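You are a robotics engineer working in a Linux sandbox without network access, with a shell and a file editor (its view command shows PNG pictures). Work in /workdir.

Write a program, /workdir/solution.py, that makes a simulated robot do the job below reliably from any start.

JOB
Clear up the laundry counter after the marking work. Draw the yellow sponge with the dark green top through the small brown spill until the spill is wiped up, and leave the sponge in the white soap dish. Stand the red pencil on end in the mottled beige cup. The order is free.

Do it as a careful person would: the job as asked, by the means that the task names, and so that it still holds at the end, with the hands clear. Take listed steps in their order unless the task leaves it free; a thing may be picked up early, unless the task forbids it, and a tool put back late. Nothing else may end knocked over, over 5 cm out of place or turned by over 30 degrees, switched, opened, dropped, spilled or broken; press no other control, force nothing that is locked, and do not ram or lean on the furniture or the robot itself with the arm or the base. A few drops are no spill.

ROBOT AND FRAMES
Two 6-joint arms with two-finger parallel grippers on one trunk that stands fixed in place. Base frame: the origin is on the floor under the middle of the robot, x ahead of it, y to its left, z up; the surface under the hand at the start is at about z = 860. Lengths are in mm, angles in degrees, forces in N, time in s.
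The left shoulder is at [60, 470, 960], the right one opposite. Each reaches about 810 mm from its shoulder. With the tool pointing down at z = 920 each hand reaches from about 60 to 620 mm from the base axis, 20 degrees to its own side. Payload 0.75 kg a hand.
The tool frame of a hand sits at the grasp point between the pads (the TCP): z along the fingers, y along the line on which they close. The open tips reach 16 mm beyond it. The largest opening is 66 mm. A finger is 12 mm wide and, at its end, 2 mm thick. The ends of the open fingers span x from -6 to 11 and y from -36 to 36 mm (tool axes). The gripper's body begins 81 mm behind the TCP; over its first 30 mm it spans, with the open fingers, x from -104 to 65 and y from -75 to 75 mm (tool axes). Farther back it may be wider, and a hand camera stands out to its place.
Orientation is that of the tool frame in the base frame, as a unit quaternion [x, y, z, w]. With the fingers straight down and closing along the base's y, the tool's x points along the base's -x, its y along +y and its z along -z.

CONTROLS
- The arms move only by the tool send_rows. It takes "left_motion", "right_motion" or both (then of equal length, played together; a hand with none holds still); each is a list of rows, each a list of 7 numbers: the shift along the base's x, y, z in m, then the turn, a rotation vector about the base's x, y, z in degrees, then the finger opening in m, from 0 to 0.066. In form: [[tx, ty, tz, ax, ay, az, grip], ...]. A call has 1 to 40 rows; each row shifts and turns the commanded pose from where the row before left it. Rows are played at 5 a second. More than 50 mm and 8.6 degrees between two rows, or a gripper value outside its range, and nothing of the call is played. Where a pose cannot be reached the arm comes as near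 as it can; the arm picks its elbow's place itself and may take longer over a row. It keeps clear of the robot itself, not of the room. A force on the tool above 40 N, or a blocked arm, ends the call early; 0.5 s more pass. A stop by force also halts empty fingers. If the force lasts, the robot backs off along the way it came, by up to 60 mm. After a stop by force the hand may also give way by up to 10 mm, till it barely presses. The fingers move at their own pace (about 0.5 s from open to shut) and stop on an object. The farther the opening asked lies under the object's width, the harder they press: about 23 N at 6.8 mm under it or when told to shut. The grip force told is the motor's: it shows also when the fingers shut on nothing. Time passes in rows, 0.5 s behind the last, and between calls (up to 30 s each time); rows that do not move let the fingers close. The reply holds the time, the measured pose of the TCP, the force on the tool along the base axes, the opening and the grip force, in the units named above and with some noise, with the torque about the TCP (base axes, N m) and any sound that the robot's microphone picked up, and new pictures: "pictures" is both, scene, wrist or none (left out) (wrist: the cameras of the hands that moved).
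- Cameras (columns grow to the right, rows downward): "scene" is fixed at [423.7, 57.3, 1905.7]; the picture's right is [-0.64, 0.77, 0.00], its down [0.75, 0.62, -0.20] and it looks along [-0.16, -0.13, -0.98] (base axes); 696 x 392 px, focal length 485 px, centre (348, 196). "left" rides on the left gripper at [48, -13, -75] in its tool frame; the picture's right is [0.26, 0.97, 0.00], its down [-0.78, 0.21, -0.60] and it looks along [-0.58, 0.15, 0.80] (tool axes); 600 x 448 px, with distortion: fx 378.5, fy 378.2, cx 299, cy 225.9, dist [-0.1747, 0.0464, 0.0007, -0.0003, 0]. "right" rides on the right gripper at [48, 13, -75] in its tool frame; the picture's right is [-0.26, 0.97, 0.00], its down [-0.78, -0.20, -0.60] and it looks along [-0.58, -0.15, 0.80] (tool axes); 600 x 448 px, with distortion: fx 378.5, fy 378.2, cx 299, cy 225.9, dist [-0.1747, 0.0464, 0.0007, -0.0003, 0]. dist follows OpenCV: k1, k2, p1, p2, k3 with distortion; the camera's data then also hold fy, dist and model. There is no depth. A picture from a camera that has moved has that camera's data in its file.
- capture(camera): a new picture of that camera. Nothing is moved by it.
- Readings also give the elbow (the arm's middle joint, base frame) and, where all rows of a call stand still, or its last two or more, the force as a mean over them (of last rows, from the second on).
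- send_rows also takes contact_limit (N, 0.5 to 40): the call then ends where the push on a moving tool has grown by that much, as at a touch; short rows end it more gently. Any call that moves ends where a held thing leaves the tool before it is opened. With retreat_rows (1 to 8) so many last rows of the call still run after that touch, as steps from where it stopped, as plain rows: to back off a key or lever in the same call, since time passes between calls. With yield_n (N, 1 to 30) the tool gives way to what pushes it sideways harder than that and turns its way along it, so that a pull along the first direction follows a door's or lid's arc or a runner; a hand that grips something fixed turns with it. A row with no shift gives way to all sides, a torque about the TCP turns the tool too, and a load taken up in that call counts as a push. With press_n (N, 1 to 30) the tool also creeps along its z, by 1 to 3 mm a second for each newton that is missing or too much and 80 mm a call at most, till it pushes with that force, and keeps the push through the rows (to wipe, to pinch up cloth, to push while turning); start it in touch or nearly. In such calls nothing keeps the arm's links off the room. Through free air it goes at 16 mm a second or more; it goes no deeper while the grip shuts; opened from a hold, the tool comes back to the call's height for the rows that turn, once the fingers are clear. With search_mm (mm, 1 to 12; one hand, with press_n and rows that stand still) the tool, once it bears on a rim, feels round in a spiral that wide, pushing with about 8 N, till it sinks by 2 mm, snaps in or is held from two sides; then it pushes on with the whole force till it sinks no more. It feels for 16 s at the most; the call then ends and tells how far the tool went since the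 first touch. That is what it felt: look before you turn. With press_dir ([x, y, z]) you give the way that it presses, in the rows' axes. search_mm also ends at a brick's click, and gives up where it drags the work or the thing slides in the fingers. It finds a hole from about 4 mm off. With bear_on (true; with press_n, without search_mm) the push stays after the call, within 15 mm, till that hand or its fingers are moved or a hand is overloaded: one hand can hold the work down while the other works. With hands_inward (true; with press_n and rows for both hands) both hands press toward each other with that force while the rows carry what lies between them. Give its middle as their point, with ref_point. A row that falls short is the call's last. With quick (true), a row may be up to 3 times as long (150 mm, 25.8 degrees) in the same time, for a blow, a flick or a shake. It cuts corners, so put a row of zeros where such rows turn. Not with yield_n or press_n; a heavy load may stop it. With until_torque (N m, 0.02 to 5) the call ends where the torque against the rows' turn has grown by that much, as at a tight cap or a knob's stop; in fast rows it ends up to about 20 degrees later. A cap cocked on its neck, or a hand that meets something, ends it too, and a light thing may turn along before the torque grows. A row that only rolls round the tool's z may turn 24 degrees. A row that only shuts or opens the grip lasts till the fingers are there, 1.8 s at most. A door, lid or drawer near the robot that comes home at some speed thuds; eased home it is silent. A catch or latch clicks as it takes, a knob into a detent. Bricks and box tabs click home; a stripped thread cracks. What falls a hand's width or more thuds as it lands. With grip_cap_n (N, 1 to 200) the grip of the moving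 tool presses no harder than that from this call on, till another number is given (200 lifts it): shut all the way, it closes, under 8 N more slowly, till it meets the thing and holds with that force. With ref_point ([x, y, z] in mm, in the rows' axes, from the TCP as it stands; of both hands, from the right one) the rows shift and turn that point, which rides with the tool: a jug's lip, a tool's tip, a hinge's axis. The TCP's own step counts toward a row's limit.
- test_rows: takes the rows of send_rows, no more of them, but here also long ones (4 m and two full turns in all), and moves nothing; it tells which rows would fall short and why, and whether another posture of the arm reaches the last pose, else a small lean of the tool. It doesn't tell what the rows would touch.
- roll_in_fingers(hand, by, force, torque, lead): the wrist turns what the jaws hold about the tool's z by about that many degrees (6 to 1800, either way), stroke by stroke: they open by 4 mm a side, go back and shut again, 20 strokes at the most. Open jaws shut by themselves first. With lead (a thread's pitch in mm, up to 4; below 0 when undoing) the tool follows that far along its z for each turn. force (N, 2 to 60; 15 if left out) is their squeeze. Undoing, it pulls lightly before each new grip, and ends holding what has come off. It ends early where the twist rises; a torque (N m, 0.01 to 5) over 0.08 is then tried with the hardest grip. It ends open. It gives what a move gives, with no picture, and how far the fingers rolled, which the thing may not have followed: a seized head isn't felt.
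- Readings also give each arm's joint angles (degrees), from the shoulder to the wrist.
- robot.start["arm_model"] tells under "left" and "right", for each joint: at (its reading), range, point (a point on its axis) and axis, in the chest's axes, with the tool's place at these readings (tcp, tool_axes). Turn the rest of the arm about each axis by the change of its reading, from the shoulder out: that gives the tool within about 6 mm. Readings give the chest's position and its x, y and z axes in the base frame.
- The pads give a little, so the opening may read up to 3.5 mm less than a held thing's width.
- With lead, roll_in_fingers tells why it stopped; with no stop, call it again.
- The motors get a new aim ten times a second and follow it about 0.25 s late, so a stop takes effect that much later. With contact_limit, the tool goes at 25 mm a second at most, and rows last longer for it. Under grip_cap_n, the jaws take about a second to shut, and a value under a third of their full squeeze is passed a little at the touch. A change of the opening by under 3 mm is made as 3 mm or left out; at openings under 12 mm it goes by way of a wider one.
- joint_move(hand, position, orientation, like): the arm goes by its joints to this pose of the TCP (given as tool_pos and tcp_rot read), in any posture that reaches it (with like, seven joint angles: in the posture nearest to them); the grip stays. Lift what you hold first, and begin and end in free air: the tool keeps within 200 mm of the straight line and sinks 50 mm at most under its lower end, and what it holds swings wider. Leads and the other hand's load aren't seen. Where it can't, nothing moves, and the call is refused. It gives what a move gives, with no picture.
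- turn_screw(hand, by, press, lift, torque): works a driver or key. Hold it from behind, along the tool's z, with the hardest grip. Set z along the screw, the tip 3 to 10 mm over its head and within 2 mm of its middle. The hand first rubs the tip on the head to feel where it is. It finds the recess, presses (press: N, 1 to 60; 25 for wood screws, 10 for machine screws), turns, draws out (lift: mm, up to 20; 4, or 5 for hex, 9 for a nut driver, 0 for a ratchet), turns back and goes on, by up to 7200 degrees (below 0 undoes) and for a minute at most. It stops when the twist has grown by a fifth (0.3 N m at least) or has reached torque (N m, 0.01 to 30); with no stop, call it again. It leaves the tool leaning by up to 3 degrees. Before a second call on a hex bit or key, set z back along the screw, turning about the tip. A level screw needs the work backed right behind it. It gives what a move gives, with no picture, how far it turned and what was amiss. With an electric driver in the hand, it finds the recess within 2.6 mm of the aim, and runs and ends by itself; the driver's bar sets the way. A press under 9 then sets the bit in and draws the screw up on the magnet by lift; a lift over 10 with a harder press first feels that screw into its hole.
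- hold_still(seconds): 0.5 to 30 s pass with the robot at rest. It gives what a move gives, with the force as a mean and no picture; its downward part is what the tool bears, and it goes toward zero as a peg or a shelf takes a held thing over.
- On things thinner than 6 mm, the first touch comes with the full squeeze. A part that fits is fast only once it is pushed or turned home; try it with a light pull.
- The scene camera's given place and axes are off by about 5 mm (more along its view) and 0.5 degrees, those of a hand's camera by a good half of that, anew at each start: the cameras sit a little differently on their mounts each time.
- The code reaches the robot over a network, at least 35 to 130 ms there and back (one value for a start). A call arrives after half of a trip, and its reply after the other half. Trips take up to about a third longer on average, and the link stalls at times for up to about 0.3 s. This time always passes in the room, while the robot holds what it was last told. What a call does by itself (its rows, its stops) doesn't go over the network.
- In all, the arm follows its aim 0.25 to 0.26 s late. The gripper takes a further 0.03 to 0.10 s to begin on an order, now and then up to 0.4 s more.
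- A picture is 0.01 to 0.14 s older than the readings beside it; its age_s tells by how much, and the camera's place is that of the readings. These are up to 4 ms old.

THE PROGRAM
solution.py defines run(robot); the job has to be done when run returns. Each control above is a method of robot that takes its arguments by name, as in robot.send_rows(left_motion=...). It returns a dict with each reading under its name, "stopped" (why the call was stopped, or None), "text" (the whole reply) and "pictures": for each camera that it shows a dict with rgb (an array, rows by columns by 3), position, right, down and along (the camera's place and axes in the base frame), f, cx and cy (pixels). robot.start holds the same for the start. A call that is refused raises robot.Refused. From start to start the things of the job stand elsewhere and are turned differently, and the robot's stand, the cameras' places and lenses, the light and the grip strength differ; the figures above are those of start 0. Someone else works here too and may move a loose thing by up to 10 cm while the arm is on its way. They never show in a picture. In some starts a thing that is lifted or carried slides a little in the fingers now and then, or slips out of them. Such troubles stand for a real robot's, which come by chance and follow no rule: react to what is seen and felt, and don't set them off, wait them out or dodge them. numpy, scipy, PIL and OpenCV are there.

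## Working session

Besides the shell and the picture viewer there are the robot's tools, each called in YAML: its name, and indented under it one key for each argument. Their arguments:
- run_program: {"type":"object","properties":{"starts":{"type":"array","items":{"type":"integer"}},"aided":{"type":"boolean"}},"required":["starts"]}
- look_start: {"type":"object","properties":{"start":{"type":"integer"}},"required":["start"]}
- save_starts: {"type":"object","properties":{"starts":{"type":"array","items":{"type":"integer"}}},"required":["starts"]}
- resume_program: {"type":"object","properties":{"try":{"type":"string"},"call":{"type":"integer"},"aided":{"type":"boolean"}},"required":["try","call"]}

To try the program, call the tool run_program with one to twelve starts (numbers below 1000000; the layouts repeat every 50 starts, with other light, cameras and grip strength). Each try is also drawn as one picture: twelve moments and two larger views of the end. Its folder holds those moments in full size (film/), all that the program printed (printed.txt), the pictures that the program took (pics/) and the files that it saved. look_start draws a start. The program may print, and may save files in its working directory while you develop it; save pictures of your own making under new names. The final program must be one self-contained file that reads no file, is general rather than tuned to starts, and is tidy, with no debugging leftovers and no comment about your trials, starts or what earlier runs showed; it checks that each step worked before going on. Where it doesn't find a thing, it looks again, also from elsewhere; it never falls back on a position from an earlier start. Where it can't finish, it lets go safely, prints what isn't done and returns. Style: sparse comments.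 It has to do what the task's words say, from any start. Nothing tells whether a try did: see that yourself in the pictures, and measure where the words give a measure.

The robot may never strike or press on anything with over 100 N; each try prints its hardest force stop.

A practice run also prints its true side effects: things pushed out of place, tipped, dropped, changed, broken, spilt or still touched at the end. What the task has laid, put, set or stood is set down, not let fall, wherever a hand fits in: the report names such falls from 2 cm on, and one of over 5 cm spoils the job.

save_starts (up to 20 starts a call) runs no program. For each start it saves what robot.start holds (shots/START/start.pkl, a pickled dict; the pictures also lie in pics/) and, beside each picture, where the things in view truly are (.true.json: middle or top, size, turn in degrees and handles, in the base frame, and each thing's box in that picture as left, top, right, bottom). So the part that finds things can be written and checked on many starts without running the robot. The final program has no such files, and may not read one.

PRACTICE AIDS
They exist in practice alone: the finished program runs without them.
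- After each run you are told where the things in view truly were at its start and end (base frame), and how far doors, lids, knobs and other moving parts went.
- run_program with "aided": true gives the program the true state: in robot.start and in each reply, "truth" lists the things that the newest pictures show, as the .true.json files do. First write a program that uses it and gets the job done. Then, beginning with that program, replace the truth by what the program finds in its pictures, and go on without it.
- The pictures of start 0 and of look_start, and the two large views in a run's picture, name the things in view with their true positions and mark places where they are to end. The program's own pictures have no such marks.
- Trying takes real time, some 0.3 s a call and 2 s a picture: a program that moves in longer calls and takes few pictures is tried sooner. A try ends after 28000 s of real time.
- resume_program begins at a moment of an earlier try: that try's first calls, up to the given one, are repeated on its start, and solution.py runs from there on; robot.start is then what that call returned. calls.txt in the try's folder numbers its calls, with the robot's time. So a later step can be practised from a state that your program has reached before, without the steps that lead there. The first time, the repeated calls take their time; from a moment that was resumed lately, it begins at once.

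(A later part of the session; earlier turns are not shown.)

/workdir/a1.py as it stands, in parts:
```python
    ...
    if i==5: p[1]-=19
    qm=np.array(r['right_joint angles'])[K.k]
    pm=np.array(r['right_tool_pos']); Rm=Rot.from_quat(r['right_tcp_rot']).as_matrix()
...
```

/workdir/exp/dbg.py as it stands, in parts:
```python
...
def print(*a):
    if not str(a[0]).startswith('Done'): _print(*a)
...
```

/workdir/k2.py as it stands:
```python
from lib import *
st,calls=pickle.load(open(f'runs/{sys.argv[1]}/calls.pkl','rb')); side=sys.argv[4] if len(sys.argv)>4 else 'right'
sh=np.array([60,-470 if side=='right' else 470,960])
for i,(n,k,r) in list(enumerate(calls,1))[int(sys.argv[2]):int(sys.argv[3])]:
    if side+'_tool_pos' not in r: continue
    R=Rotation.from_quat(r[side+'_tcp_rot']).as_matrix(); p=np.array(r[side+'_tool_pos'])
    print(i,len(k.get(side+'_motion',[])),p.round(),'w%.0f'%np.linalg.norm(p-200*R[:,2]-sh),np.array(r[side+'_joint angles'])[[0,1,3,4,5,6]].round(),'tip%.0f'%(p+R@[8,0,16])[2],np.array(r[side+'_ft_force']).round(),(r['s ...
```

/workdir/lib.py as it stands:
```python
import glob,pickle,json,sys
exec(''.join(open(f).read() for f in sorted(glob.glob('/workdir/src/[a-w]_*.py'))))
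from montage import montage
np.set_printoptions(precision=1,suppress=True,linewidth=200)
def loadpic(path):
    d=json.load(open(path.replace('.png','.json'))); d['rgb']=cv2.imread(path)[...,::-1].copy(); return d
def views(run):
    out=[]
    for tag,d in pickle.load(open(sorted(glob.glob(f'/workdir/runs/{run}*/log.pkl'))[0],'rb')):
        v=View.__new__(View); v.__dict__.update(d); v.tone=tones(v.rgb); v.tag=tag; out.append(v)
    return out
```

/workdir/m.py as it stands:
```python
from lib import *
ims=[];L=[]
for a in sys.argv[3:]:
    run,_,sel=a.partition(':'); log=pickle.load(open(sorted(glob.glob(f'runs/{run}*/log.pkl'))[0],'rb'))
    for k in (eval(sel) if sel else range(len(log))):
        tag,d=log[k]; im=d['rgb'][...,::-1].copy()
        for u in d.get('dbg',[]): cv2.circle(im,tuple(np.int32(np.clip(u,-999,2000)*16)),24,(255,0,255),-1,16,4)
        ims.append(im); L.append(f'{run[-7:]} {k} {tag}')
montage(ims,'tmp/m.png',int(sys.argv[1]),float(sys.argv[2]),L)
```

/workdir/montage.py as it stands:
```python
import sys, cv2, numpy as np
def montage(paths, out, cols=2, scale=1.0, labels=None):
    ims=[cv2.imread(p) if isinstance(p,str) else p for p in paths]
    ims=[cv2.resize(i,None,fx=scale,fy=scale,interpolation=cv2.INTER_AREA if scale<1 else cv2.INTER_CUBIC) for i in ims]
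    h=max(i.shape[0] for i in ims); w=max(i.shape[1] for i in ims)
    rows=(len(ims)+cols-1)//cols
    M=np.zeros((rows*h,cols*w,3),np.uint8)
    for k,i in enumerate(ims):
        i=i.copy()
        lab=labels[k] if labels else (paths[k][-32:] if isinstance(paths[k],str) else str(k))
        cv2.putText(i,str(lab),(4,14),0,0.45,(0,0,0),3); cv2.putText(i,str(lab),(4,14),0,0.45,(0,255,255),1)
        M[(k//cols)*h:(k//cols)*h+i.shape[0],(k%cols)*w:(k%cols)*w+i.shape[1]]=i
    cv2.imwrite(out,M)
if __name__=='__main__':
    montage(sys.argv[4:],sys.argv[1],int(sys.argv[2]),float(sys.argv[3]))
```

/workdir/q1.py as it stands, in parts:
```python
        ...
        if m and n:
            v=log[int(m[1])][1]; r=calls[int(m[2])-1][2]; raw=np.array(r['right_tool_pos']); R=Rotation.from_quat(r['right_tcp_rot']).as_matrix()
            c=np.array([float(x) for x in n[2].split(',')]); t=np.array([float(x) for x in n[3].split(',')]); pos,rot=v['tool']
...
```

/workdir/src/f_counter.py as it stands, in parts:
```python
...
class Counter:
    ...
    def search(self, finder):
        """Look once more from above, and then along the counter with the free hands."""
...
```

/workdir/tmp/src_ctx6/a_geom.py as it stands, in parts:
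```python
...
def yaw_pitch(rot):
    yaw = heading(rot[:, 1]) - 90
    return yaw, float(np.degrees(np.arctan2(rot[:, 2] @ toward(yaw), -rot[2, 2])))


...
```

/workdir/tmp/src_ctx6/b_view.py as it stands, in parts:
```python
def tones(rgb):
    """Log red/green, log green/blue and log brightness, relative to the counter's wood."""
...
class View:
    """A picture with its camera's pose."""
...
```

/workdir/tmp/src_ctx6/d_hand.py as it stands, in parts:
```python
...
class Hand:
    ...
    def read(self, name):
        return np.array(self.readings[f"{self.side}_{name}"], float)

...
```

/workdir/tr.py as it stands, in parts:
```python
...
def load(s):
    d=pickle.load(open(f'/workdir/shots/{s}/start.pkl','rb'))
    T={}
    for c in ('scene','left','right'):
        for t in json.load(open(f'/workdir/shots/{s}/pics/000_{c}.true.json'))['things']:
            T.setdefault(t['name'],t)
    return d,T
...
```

```bash
cd /workdir && cat > n.sh <<'E'
#!/bin/bash
# n.sh RUN from to
sed -n "${2:-9},${3:-400}p" runs/$1/notes.txt | sed 's/np.float64//g; s/array//g; s/_run_code.<module>.//; s/true sole off(dish frame)/true/; s/ dish \[.*//; s/'"'"'//g' | cut -c1-170
E
chmod +x n.sh; for r in 027_start11 027_start24; do echo == $r; ./n.sh $r | grep -v '^[0-9]* call [0-9]* run right'; done; echo; ./n.sh 027_start4 9 45
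```

```text
== 027_start11
8 empty true [-112.4   90.1] yaw 33.7 z 876.0 corners z [863. 863. 863. 863.]
9 call 15 run/sight/vantage right [ 511.  -186.1  965.6] [-23.  12.] 65.9 0.0
     fit_dish {yaw: (157.75), score: (0.85), centre: ([ 592.5, -208.8,  878. ]), tilt: ([0.5, 5.8, 0.1])}
10 call 17 <module>/run/sight right [ 597.5 -208.8  922. ] [-22.  32.] 65.9 0.1
     close_dish shift [  3.7   7.9 -12.4] [-0.7  5.4  1.6] 0.98
11 call 19 <module>/run/sight right [ 589.7 -211.9  932.2] [-20.  33.] 65.9 0.1
     close_dish shift [ 0.3  0.1 -0.2] [ 0.4  0.2 -0.3] 1.0
dish [ 588.7 -213.6] 159.00429252409077 [ 1.3 -0.5 -0.2] 1.2607293030638402
12 call 21 take/sight/vantage right [ 458.2 -102.2  976.9] [11. 12.] 65.9 0.0
     fit_sponge {yaw: (12.68), score: (1.0), centre: ([524.8, -79.9, 891.7]), tilt: ([ 0.8, -0.3,  0. ])}
13 call 23 run/take/sight right [520.2 -70.6 930.8] [13. 32.] 65.9 0.1
     close_sponge shift [-0.3 -5.1  0.3] [-0.5 -0.9  0.3] 0.97
14 call 32 run/take/measure right [525.9 -99.2 928.9] [12. 32.] 51.8 2.8
     close_sponge shift [-2.5  0.4 -0.2] [-1.4  0.6 -1.2] 0.93
15 call 34 <module>/run/measure right [ 591.4 -216.1  939.3] [-20.  33.] 51.8 3.1
     close_sponge shift [-0.1  0.  -0.2] [-0.3 -0.1 -0.3] 0.84
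pose [ 589.8 -214.7  905.8] (-19.471139558042054, 32.55431143670759) roll 1.743881604891535
16 hover true [-0.9 -0.4] yaw -1.4 z 900.0 corners z [887. 912. 887. 887.]
   hand miss [-0.2 -0.4  0.7]
--- offset 0 0
17 hover true [-0.9 -0.4] yaw -1.4 z 900.0 corners z [887. 912. 887. 887.]
18 call 38 <module>/run/seen right [ 589.4 -215.2  921.9] [-20.  33.] 51.8 2.6
     close_sponge shift [ 0.1 -0.2  0.2] [ 0.3 -0.3 -0.2] 0.88
19 bottom true [0. 0.] yaw -0.8 z 884.0 corners z [871. 896. 871. 871.]
20 call 41 <module>/run/seen right [ 590.3 -215.3  906.1] [-19.  33.] 51.8 2.7
     close_sponge shift [ 0.1 -0.2  0. ] [-0.  -0.1 -0.2] 0.91
--- offset 6 0
21 hover true [ 6.2 -1.7] yaw -0.8 z 899.0 corners z [887. 886. 887. 886.]
22 call 45 <module>/run/seen right [ 595.9 -218.6  921.9] [-20.  33.] 51.8 2.4
     close_sponge shift [ 0.1 -0.1  0.3] [ 0.3 -0.3 -0.1] 0.88
23 bottom true [7.6 0.2] yaw 0.2 z 885.0 corners z [893. 892. 879. 879.]
24 call 49 <module>/run/seen right [ 596.7 -217.5  905.4] [-19.  33.] 51.8 2.7
     close_sponge shift [-0.9  0.   3. ] [ 1.5 -7.9  0.7] 0.93
--- offset -6 0
25 hover true [-5.4 -0.2] yaw -1.1 z 899.0 corners z [885. 911. 887. 886.]
26 call 56 <module>/run/seen right [ 585.8 -212.1  921.6] [-19.  33.] 51.8 2.7
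     close_sponge shift [-0.  -0.2  0.1] [ 0.3 -1.  -0.1] 0.93
27 bottom true [-6.3 -0.5] yaw -0.6 z 885.0 corners z [879. 879. 893. 893.]
28 call 60 <module>/run/seen right [ 584.6 -213.4  905. ] [-19.  32.] 51.8 3.2
     close_sponge shift [3.  0.  3.1] [2.5 7.7 1.1] 0.69
--- offset 0 6
29 hover true [0.7 5.8] yaw -1.4 z 899.0 corners z [886. 911. 887. 886.]
30 call 65 <module>/run/seen right [ 593.9 -209.7  921.2] [-20.  33.] 51.8 2.8
     close_sponge shift [ 0.  -0.2  0.1] [ 0.2 -0.8 -0.1] 0.9
31 bottom true [0.1 4.5] yaw -0.2 z 885.0 corners z [877. 895. 896. 876.]
32 call 70 <module>/run/seen right [ 592.9 -209.9  904.7] [-20.  32.] 51.8 2.3
     close_sponge shift [ 1.2 -3.   3.1] [ 6.7 -0.4 -1.1] 0.79
--- offset 0 0
33 hover true [ 0.5 -0.9] yaw -0.8 z 898.0 corners z [885. 910. 885. 885.]
34 call 76 <module>/run/seen right [ 590.6 -215.7  919.6] [-20.  33.] 51.8 2.8
     close_sponge shift [ 0.1 -0.3  0.2] [ 0.4 -0.3 -0.2] 0.91
35 bottom true [-0.5 -1.4] yaw -0.8 z 881.0 corners z [869. 868. 869. 868.]
36 call 81 <module>/run/seen right [ 589.6 -215.8  904.1] [-19.  32.] 51.8 2.9
     close_sponge shift [ 0.  -0.2  0.1] [ 0.  -0.1 -0.1] 0.91
--- offset 0 -6
37 hover true [ 0.2 -5.3] yaw -0.8 z 902.0 corners z [889. 914. 889. 889.]
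38 call 90 <module>/run/seen right [ 588.1 -220.3  924.4] [-19.  33.] 51.8 3.2
     close_sponge shift [ 0.1 -0.3  0.2] [ 0.4 -0.3 -0.1] 0.91
39 bottom true [ 0.2 -5.3] yaw 0.0 z 886.0 corners z [898. 878. 877. 895.]
40 call 95 <module>/run/seen right [ 588.6 -220.   905.8] [-20.  33.] 51.8 3.1
     close_sponge shift [0.7 2.  3.3] [-5.8  1.7  0.4] 0.87
--- offset 0 0
41 hover true [-0.4  0.9] yaw -0.2 z 900.0 corners z [888. 887. 887. 886.]
42 call 101 <module>/run/seen right [ 590.8 -214.3  922.2] [-19.  32.] 51.8 3.0
     close_sponge shift [ 0.1 -0.2  0.4] [ 0.2  0.3 -0.1] 0.93
43 bottom true [-0.9 -0.4] yaw -0.8 z 883.0 corners z [870. 870. 870. 869.]
44 call 105 <module>/run/seen right [ 589.7 -215.2  904.8] [-19.  33.] 51.8 2.6
     close_sponge shift [ 0.1 -0.2  0.2] [-0.2  0.5 -0.2] 0.93
45 call 118 <module>/run/let_go right [ 591.9 -213.4  954.4] [-19.  32.] 65.9 0.1
     close_sponge shift [ 2.4  0.5 -2.4] [-0.   0.9 -1.9] 1.0
46 end true [0.9 0.4] yaw -2.0 z 880.0 corners z [867. 867. 867. 893.]
== 027_start24
8 empty true [-304.3  -17.1] yaw -83.7 z 876.0 corners z [863. 863. 863. 863.]
9 call 15 run/sight/vantage right [ 546.2 -113.7  967.2] [-22.  22.] 66.0 0.0
     fit_dish {yaw: (153.75), score: (0.85), centre: ([ 672.6, -140.4,  882.2]), tilt: ([-0.9, -1.5, -0. ])}
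10 call 17 <module>/run/sight right [ 653.5 -139.3  937.5] [-23.  61.] 66.0 0.0
     close_dish shift [-0.2 -6.7 -1.4] [-1.8  3.7  3.4] 0.95
dish [ 669.  -133.2] 157.07120140215352 [ 0.8  5.6 -0.1] 0.10337433867016443
11 call 19 take/sight/vantage right [367.  -78.2 985.5] [71. 12.] 66.0 0.0
     fit_sponge {yaw: (69.98), score: (1.0), centre: ([382.9, -18.1, 884.9]), tilt: ([-2.1,  3.8, -0.1])}
12 call 21 run/take/sight right [373.8 -17.7 927.7] [70. 48.] 66.0 0.0
     close_sponge shift [ 2.5 12.4 -2.6] [ 0.8 -1.2 -0.6] 0.86
13 call 23 run/take/sight right [388.7 -15.  928.4] [70. 32.] 66.0 0.0
     close_sponge shift [-2.7 -7.2 -0. ] [ 0.8 -0.7  2.3] 0.86
   !! 31 [] stopped in row 3 (right hand): the held thing left the tool; the commanded pose is now the measured one
14 call 33 run/take/measure right [371.  -17.  919.7] [72. 47.] 51.7 3.8
     close_sponge None
15 call 35 <module>/run/measure right [ 653.4 -135.3  941.9] [-22.  62.] 51.7 3.0
     close_sponge None
pose [ 652.9 -135.6  912.7] (-21.82452943298543, 58.45113352563212) roll 12.523930441258377
16 hover true [ 5.  -6.3] yaw 0.6 z 905.0 corners z [894. 903. 916. 908.]
   hand miss [ 0.4 -0.3 -0.7]
--- offset 0 0
17 hover true [-0.7 -1.3] yaw -0.3 z 905.0 corners z [894. 903. 917. 909.]
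18 call 41 <module>/run/seen right [ 650.2 -128.4  928.9] [-22.  58.] 51.7 4.0
     close_sponge None
19 bottom true [ 0.3 -3.1] yaw -1.9 z 890.0 corners z [878. 888. 900. 893.]
20 call 45 <module>/run/seen right [ 649.5 -129.8  912.2] [-22.  59.] 51.7 4.2
     close_sponge None
--- offset 6 0
21 hover true [ 4.7 -0.9] yaw -0.7 z 906.0 corners z [895. 904. 917. 910.]
22 call 52 <module>/run/seen right [ 654.5 -131.3  929.2] [-22.  58.] 51.7 4.1
     close_sponge shift [11.5 -3.  -6. ] [ 1.5 -0.4 -1.9] 0.56
23 bottom true [ 4.3 -0.1] yaw -0.7 z 892.0 corners z [880. 890. 903. 895.]
24 call 57 <module>/run/seen right [ 655.8 -129.4  915.4] [-22.  58.] 51.7 3.6
     close_sponge None
--- offset -6 0
25 hover true [-7.5 -1.1] yaw -0.7 z 905.0 corners z [894. 903. 916. 908.]
26 call 61 <module>/run/seen right [ 644.2 -125.9  928.6] [-22.  58.] 51.7 3.3
     close_sponge None
27 bottom true [-6.5 -2.9] yaw -0.1 z 890.0 corners z [881. 895. 897. 889.]
28 call 65 <module>/run/seen right [ 644.7 -126.6  911.9] [-22.  59.] 51.9 4.0
     close_sponge None
--- offset 0 6
29 hover true [-0.1  4.5] yaw -0.3 z 905.0 corners z [893. 903. 916. 908.]
30 call 70 <module>/run/seen right [ 653.5 -123.7  927.9] [-22.  59.] 51.7 3.7
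     close_sponge shift [ 1.8 -1.8 -2.6] [ 2.3  1.8 -0.8] 0.6
31 bottom true [-1.   4.1] yaw -0.3 z 889.0 corners z [878. 888. 899. 891.]
32 call 74 <module>/run/seen right [ 652.3 -122.4  911. ] [-22.  58.] 51.7 3.8
     close_sponge None
--- offset 0 0
33 hover true [-0.2 -2.1] yaw -0.3 z 906.0 corners z [895. 904. 917. 909.]
34 call 79 <module>/run/seen right [ 650.3 -129.4  929.1] [-22.  58.] 51.7 3.7
     close_sponge None
35 bottom true [-0.2  2.5] yaw -1.3 z 896.0 corners z [886. 894. 906. 900.]
36 call 84 <module>/run/seen right [ 652.2 -125.4  920.6] [-22.  59.] 51.7 3.9
     close_sponge None
--- offset 0 -6
37 hover true [-0.8 -8. ] yaw -0.7 z 904.0 corners z [893. 902. 915. 907.]
38 call 90 <module>/run/seen right [ 647.9 -134.4  927.5] [-22.  58.] 51.7 3.3
     close_sponge None
39 bottom true [ 0.1 -7.6] yaw -0.1 z 893.0 corners z [879. 899. 905. 893.]
40 call 94 <module>/run/seen right [ 647.8 -133.6  912.4] [-21.  59.] 51.7 3.4
     close_sponge None
--- offset 0 0
41 hover true [-1.1 -2.6] yaw -0.7 z 907.0 corners z [896. 911. 916. 908.]
42 call 102 <module>/run/seen right [ 650.2 -129.6  930.3] [-22.  58.] 51.7 3.9
     close_sponge None
43 bottom true [-1.7 -1.7] yaw -0.4 z 888.0 corners z [877. 891. 897. 889.]
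44 call 107 <module>/run/seen right [ 649.6 -128.1  910.5] [-22.  58.] 51.7 3.6
     close_sponge None
45 call 118 <module>/run/let_go right [ 651.5 -126.4  963.9] [-21.  62.] 65.6 0.1
     close_sponge shift [ -0.1  -5.1 -18.2] [-9.8  5.4  6.2] 1.0
46 end true [-1.  -2.7] yaw -0.1 z 880.0 corners z [867. 882. 867. 893.]

8 empty true [-112.7 -177.9] yaw -46.8 z 876.0 corners z [863. 863. 863. 863.]
9 call 15 run/sight/vantage right [ 586.8 -227.7  983.3] [-241.   14.] 66.1 0.1
     fit_dish {yaw: (117.42), score: (0.98), centre: ([ 585.3, -128.2,  873.6]), tilt: ([ 1.3, -4.1,  0. ])}
10 call 17 <module>/run/sight right [ 568.3 -140.3  934.7] [-244.   36.] 66.1 0.1
     close_dish shift [-1.  -2.1  1.1] [ 2.6  0.3 -0.4] 1.0
dish [ 582.  -129.2] 117.05195122265384 [0.1 1.9 0. ] 2.5021021040845426
11 call 19 take/sight/vantage right [ 359.1 -176.3  983.4] [73. 12.] 66.1 0.1
     fit_sponge {yaw: (71.99), score: (1.0), centre: ([ 372.8, -110.9,  893.2]), tilt: ([-0.1,  0.2, -0. ])}
12 call 21 run/take/sight right [ 383.4 -116.8  927.9] [71. 32.] 66.1 0.1
     close_sponge shift [-1.9 -0.7 -0.2] [ 0.1 -0.9 -0.3] 0.96
13 call 28 run/take/measure right [ 385.8 -118.   925.3] [72. 32.] 50.7 0.1
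     close_sponge shift [ -2.    2.2 -15.9] [ 1.  10.4  5.3] 0.69
14 call 33 scene
15 empty true [-105.8 -169.1] yaw -43.4 z 876.0 corners z [863. 889. 878. 863.]
16 call 36 run/sight/vantage right [ 587.  -229.9  982.3] [-241.   14.] 65.8 0.2
     fit_dish {yaw: (117.33), score: (0.97), centre: ([ 581.7, -129.5,  873.8]), tilt: ([ 0.7, -2.7,  0. ])}
17 call 38 <module>/run/sight right [ 566.9 -140.4  933.3] [-243.   34.] 65.8 0.1
     close_dish shift [-2.3 -2.   1.8] [ 3.  -0.  -0.2] 1.0
dish [ 582.  -130.6] 117.12466533314172 [-0.1  1.8  0. ] 1.7241517732837792
18 call 40 take/sight/vantage right [ 374.8 -177.1  988.5] [73. 12.] 65.8 0.1
     fit_sponge {yaw: (74.85), score: (1.0), centre: ([ 384.4, -112.6,  892.2]), tilt: ([-0.3,  0.1, -0. ])}
19 call 42 run/take/sight right [ 391.8 -117.3  929.5] [75. 32.] 65.8 0.1
     close_sponge shift [-1.2 -0.8 -1.1] [ 0.1 -0.8 -0.2] 0.94
20 call 50 run/take/measure right [ 400.6 -117.4  934.3] [75. 33.] 52.6 3.5
     close_sponge shift [-1.1 -0.4  2.6] [ 2.3 -0.  -1. ] 0.89
21 call 52 <module>/run/measure right [ 571.8 -138.5  935.6] [-243.   37.] 52.6 3.0
     close_sponge shift [ 0.1 -0.4 -0. ] [ 0.4  0.  -0. ] 0.72
pose [ 571.7 -137.4  910. ] (-242.0804400576604, 34.6932036445859) roll -18.61483439825099
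22 hover true [-0.8  4.2] yaw -0.9 z 909.0 corners z [906. 915. 912. 904.]
   hand miss [-0.9 -0.5  0.6]
--- offset 0 0
23 hover true [1.5 1.9] yaw -0.6 z 906.0 corners z [903. 911. 908. 900.]
24 call 65 <module>/run/seen right [ 571.4 -135.7  922.4] [-242.   35.] 52.6 3.5
     close_sponge shift [ 0.1  0.1 -0.1] [ 0.2 -0.2  0.1] 0.85
25 bottom true [-2.2  1.5] yaw -0.6 z 891.0 corners z [888. 896. 894. 886.]
26 call 69 <module>/run/seen right [ 573.1 -137.7  907.2] [-242.   34.] 52.6 3.1
     close_sponge shift [-0.1  0.1 -0.1] [ 0.2 -0.2  0.3] 0.89
```

```bash
cd /workdir && python3 m.py 3 1 "027_start24:[10,12,13,14,18,45]" "027_start4:[12,13,20]"; python3 k2.py 027_start4 18 34
```

```text
19 1 [ 359. -176.  981.] w435 [ 43.   5. 100.   4.  63. -32.] tip964 [13. 10. -0.] 
20 5 [ 383. -117.  928.] w407 [ 42.  12. 107.  25.  35. -48.] tip910 [1. 1. 5.] 
21 1 [ 383. -117.  927.] w407 [ 42.  12. 107.  26.  35. -48.] tip909 [0. 2. 6.] 
22 4 [ 358. -110.  933.] w369 [ 52.   6. 116. -14.  20. -13.] tip916 [ 9. 11. -3.] 
23 3 [ 356. -109.  910.] w360 [ 53.   9. 118. -19.  16.  -9.] tip893 [0. 2. 7.] 
24 12 [ 382. -118.  896.] w390 [ 42.  14. 111.  33.  28. -56.] tip878 [-11.  -7.   4.] 
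25 1 [ 384. -118.  897.] w392 [ 41.  14. 110.  33.  29. -56.] tip879 [-11.  -7.   2.] 
26 3 [ 385. -118.  897.] w393 [ 41.  15. 110.  33.  29. -56.] tip879 [-10.  -9.   3.] 
27 2 [ 385. -118.  923.] w402 [ 41.  12. 108.  29.  34. -52.] tip906 [  0.   0. -10.] 
28 1 [ 386. -118.  924.] w403 [ 41.  12. 108.  29.  34. -52.] tip906 [  1.   1. -10.] 
29 2 [ 386. -118.  925.] w403 [ 41.  12. 108.  28.  34. -52.] tip907 [ 4.  4. -7.] 
30 5 [ 387. -118.  969.] w420 [ 41.   8. 104.  24.  41. -46.] tip951 [ 2.  2. -9.] 
31 2 [ 387. -118.  970.] w420 [ 41.   8. 103.  24.  41. -46.] tip952 [ 2.  2. -8.] 
32 17 [ 231. -466. 1141.] w412 [  1. -35. 106.   0. 106.   1.] tip1124 [8. 2. 7.] 
```

View /workdir/tmp/m.png

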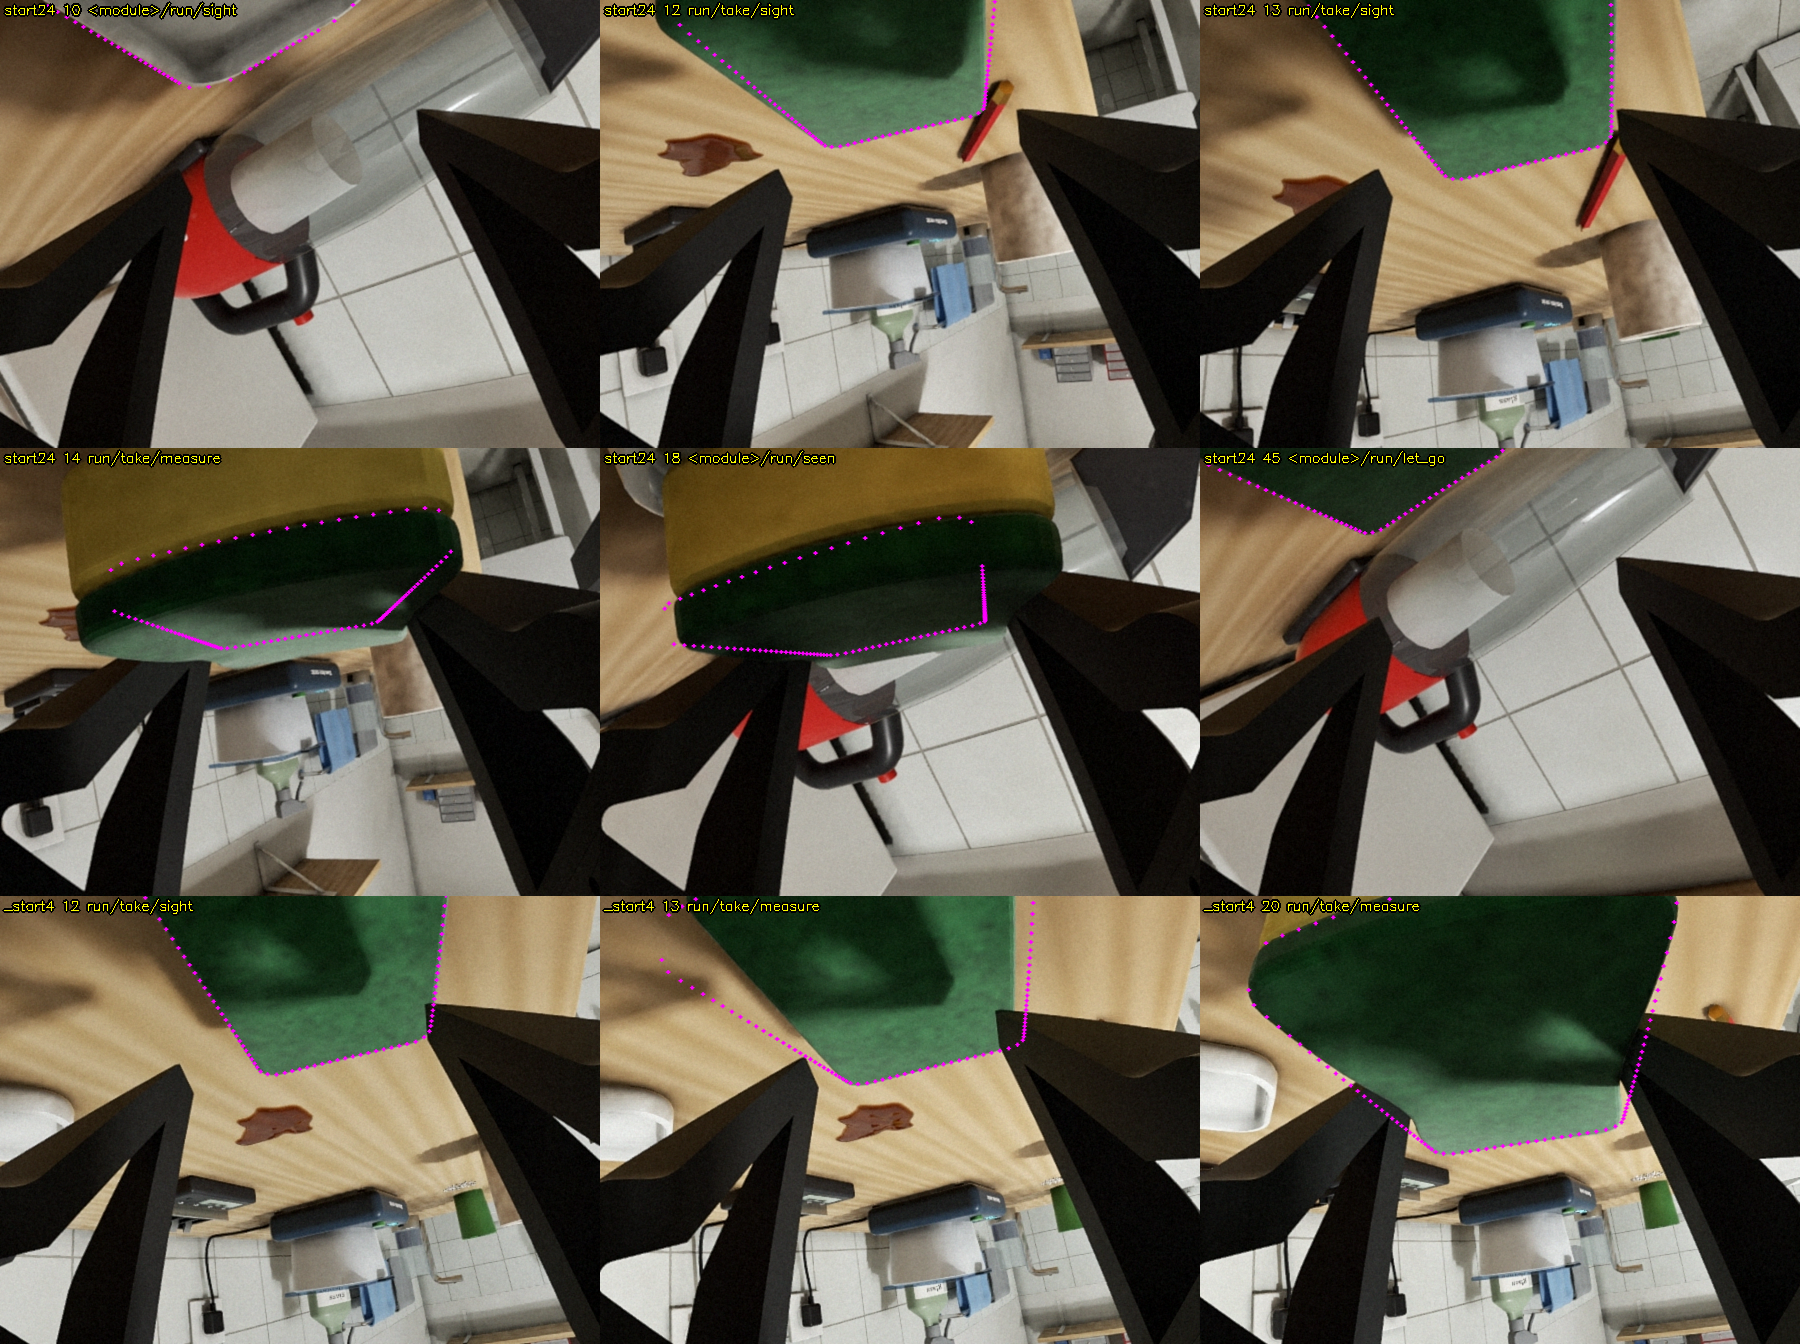

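```bash
cd /workdir && python3 - <<'E'
from lib import *
st,calls=pickle.load(open('runs/027_start4/calls.pkl','rb'))
for i in list(range(21,29))+list(range(42,51)):
    n,k,r=calls[i]; R=Rotation.from_quat(r['right_tcp_rot']).as_matrix(); p=np.array(r['right_tool_pos']); w=r['right_gripper_width']
    print(i+1,len(k.get('right_motion',[])),p+R@[8,w/2,16],p+R@[8,-w/2,16],np.round(yaw_pitch(R)),w,r['right_gripper_force'],np.array(r['right_joint angles'])[4:],r['stopped'],r.get('sound'), r['text'][-100:].replace('\n',' ') if i in(25,26,27) else '')
E
```

```text
22 4 [335.1 -99.7 905. ] [ 394.2 -119.4  927.2] [72. 35.] 66.1 0.0 [-14.5  20.3 -13.1] None None 
23 3 [332.9 -99.7 881.9] [ 392.  -118.9  904.5] [72. 35.] 66.1 0.1 [-19.   16.   -8.7] None None 
24 12 [ 352.1 -105.1  877.4] [ 414.6 -126.7  879.3] [71. 34.] 66.1 0.1 [ 32.7  27.9 -55.6] None None 
25 1 [ 353.2 -105.6  878.1] [ 415.9 -126.6  879.6] [71. 33.] 66.1 0.1 [ 32.6  28.9 -55.9] None None 
26 3 [ 361.1 -108.1  878.7] [ 410.2 -124.3  879.9] [72. 33.] 51.8 3.3 [ 32.9  29.1 -56.5] None None position: [-0.1, -0.1, 960.1] chest axes: [[1.0, 0.0, 0.0001], [0.0, 1.0, 0.0], [-0.0001, 0.0, 1.0]]
27 2 [ 362.3 -108.5  905.1] [ 410.4 -124.4  906.1] [72. 33.] 50.7 0.1 [ 29.   33.6 -52. ] None None ] chest position: [0.0, -0.1, 960.1] chest axes: [[1.0, 0.0, 0.0], [0.0, 1.0, 0.0], [0.0, 0.0, 1.0]]
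28 1 [ 362.7 -108.3  905.6] [ 410.9 -124.   906.6] [72. 33.] 50.7 0.1 [ 28.9  33.7 -51.9] None None ] chest position: [0.0, -0.1, 960.1] chest axes: [[1.0, 0.0, 0.0], [0.0, 1.0, 0.0], [0.0, 0.0, 1.0]]
29 2 [ 356.3 -106.5  906.2] [ 418.9 -126.8  907.9] [72. 33.] 65.8 0.0 [ 28.4  33.7 -51.8] None None 
43 4 [ 345.6 -102.6  902.1] [ 405.4 -119.   924. ] [75. 34.] 65.8 0.1 [ -5.   20.2 -26.4] None None 
44 3 [ 344.6 -102.8  881.2] [ 404.2 -119.2  903.7] [75. 35.] 65.8 0.0 [ -7.9  15.8 -23.5] None None 
45 12 [ 363.8 -107.   876.8] [ 427.  -125.   878.3] [74. 34.] 65.8 0.1 [ 35.   31.1 -61.5] None None 
46 1 [ 365.3 -108.6  873.3] [ 428.7 -126.1  875.2] [75. 33.] 65.8 0.1 [ 34.6  31.4 -61.8] None None 
47 1 [ 366.5 -108.7  875.4] [ 429.9 -125.9  877.3] [75. 33.] 65.8 0.1 [ 33.4  32.2 -60.9] None None 
48 3 [ 373.8 -110.4  877. ] [ 424.5 -124.   878.6] [75. 33.] 52.6 3.2 [ 34.1  32.2 -61.8] None None 
49 1 [ 376.7 -108.5  911.7] [ 427.4 -122.3  914.1] [75. 34.] 52.6 3.3 [ 29.6  36.1 -56.5] None None 
50 1 [ 376.6 -108.6  913.1] [ 427.3 -122.4  915.5] [75. 34.] 52.6 3.5 [ 29.4  36.3 -56.3] None None 
51 9 [ 554.8 -144.8  906.9] [ 597.7 -122.3  927.4] [-242.   36.] 52.6 2.7 [  39.7   66.9 -114.6] None None 
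```

```bash
cd /workdir && for r in runs/02[3467]_*; do [ -f $r/notes.txt ] && grep -A1 'measure right' $r/notes.txt | grep -v '^--' | paste - - | sed 's/.*\] \[/[/;' >/dev/null; done; python3 - <<'E'
import glob,re,os
for r in sorted(glob.glob('/workdir/runs/02[3-7]_*')):
    if not os.path.exists(r+'/notes.txt'): continue
    L=open(r+'/notes.txt').read().split('\n')
    for i,l in enumerate(L):
        if 'take/measure' in l:
            m=re.search(r'\] \[ *(\S+) +(\S+) *\] (\S+) (\S+)',l)
            print(r[14:],'pitch',m[2],'w',m[3],'F',m[4],L[i+1].strip()[:70])
E
```

```text
023_start0 pitch 32. w 45.5 F 5.2 held shift [-3.5 -0.  -0.2] [-0.  -0.9  0.4] 0.73
023_start0 pitch 31. w 53.1 F 3.3 held shift [ 0.2 -0.3 -1.2] [ 0.2 -0.7 -3.5] 0.87
023_start1 pitch 48. w 45.4 F 4.2 fit_held None
023_start1 pitch 48. w 45.6 F 4.8 fit_held None
023_start1 pitch 47. w 45.4 F 5.7 fit_held None
023_start1 pitch 32. w 52.4 F 2.7 held shift [-4.3  0.4 -0.5] [-0.2 -0.2 -0.2] 0.89
023_start16 pitch 48. w 45.2 F 4.3 held shift [-4.   0.3 -1.6] [-0.  -0.5  0.1] 0.57
023_start16 pitch 48. w 45.2 F 4.8 fit_held None
023_start16 pitch 40. w 53.0 F 3.0 held shift [-3.5  0.1 -0.9] [-0.1 -0.3  0.1] 0.57
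023_start25 pitch 40. w 44.5 F 4.0 held shift [-5.5  0.3 -0.3] [-0.1 -0.5 -0.3] 0.56
023_start25 pitch 40. w 53.0 F 3.5 fit_held None
023_start29 pitch 40. w 43.4 F 4.1 fit_held None
023_start29 pitch 48. w 51.4 F 3.2 held shift [-4.3  0.1  0.4] [ 0.1 -0.2  0.2] 0.53
023_start37 pitch 48. w 43.5 F 5.4 fit_held None
023_start37 pitch 40. w 51.1 F 3.3 held shift [-0.6  0.2  0.8] [ 0.3 -1.3 -0.9] 0.5
023_start4 pitch 40. w 45.6 F 5.5 held shift [-2.   0.  -0.4] [-0.3 -2.3 -0. ] 0.66
023_start4 pitch 25. w 52.6 F 2.4 held shift [ 1.6  0.  -0.1] [-0.2 -1.1 -1. ] 0.97
023_start7 pitch 49. w 44.9 F 5.4 fit_held None
023_start7 pitch 32. w 50.3 F 3.6 held shift [-3.   0.2 -0.4] [-0.  -0.6 -0.1] 0.8
024_start1 pitch 48. w 45.8 F 5.7 fit_held None
024_start1 pitch 48. w 45.0 F 5.6 fit_held None
024_start1 pitch 24. w 52.8 F 2.7 held shift [-4.3  0.2 -1. ] [-0.1 -0.6 -0.6] 0.95
024_start10 pitch 40. w 43.9 F 0.0 fit_held None
024_start11 pitch 40. w 44.8 F 5.0 fit_held None
024_start11 pitch 32. w 51.5 F 2.7 held shift [-3.8  0.7 -1.7] [-0.6 -1.1  0.2] 0.76
024_start13 pitch 32. w 43.0 F 5.5 held shift [-2.9 -0.3  0.9] [-0.4 -0.8  1.4] 0.56
024_start13 pitch 32. w 50.8 F 3.0 held shift [-3.1  0.5 -2.5] [-0.6 -0.6  0.4] 0.81
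024_start14 pitch 32. w 43.7 F 5.6 held shift [-2.1 -0.6 -0.6] [-0.3 -2.3  1.2] 0.6
024_start14 pitch 32. w 51.2 F 3.7 held shift [-2.7 -1.  -1.4] [ 0.2 -0.   0.5] 0.61
024_start15 pitch 40. w 43.5 F 4.8 fit_held None
024_start15 pitch 24. w 50.7 F 2.8 held shift [-5.   0.  -2.1] [ 0.  -0.5  0.3] 0.91
024_start25 pitch 48. w 45.6 F 6.0 fit_held None
024_start25 pitch 40. w 51.3 F 3.3 held shift [-4.6 -0.1  0.8] [-0.1 -0.9  0.1] 0.58
024_start35 pitch 40. w 44.2 F 4.4 held shift [-2.6  0.8 -4.1] [-0.4 -0.   1.5] 0.56
024_start35 pitch 31. w 51.2 F 3.0 held shift [-2.8  0.2 -1.3] [-0.5  0.3  0.4] 0.68
024_start6 pitch 48. w 45.3 F 5.4 fit_held None
024_start6 pitch 32. w 52.8 F 2.4 fit_held None
024_start8 pitch 48. w 45.3 F 5.0 fit_held None
024_start8 pitch 32. w 53.1 F 2.8 held shift [-1.6  0.5 -0.7] [-0.7 -1.1  1.2] 0.95
025_start1 pitch 32. w 52.8 F 2.7 held shift [-3.7 -0.2  0.4] [-0.4  0.6  3.6] 0.75
027_start11 pitch 32. w 51.8 F 2.8 close_sponge shift [-2.5  0.4 -0.2] [-1.4  0.6 -1.2] 0.93
027_start16 pitch 40. w 53.4 F 2.8 close_sponge None
027_start24 pitch 47. w 51.7 F 3.8 close_sponge None
027_start4 pitch 32. w 50.7 F 0.1 close_sponge shift [ -2.    2.2 -15.9] [ 1.  10.4  5.3] 0.69
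027_start4 pitch 33. w 52.6 F 3.5 close_sponge shift [-1.1 -0.4  2.6] [ 2.3 -0.  -1. ] 0.89
```

```bash
cd /workdir && cat > x3.py <<'E'
from lib import *
import re,os
def held_views():
    out=[]
    for r in sorted(glob.glob('runs/02[3-9]_*')+glob.glob('runs/03*')):
        if not os.path.exists(r+'/notes.txt'): continue
        log=None
        for l in open(r+'/notes.txt').read().split('\n'):
            if 'take/measure' in l:
                log=log or pickle.load(open(r+'/log.pkl','rb')); k=int(l.split()[0])
                v=View.__new__(View); v.__dict__.update(log[k][1]); v.tone=tones(v.rgb)
                w,F=map(float,l.split()[-2:]); p=round(yaw_pitch(v.tool[1])[1]/8)*8
                if F>1.5: out.append((r[5:],k,v,p,w))
    return out
if __name__=='__main__':
    H=held_views(); pickle.dump([(r,k,{a:b for a,b in v.__dict__.items() if a!='tone'},p,w) for r,k,v,p,w in H],open('tmp/held.pkl','wb'))
    ims=[];L=[]
    for r,k,v,p,w in H:
        if w>49 and (p>=40 or r in('024_start6','024_start14','024_start35')):
            im=v.rgb[...,::-1].copy()
            for u in v.dbg: cv2.circle(im,tuple(np.int32(np.clip(u,-999,2000)*16)),20,(255,0,255),-1,16,4)
            ims.append(im[:330]); L.append(f'{r} {k} p{p}')
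    montage(ims[:12],'tmp/m.png',3,1,L[:12])
E
python3 x3.py
```

```text
(no output)
```

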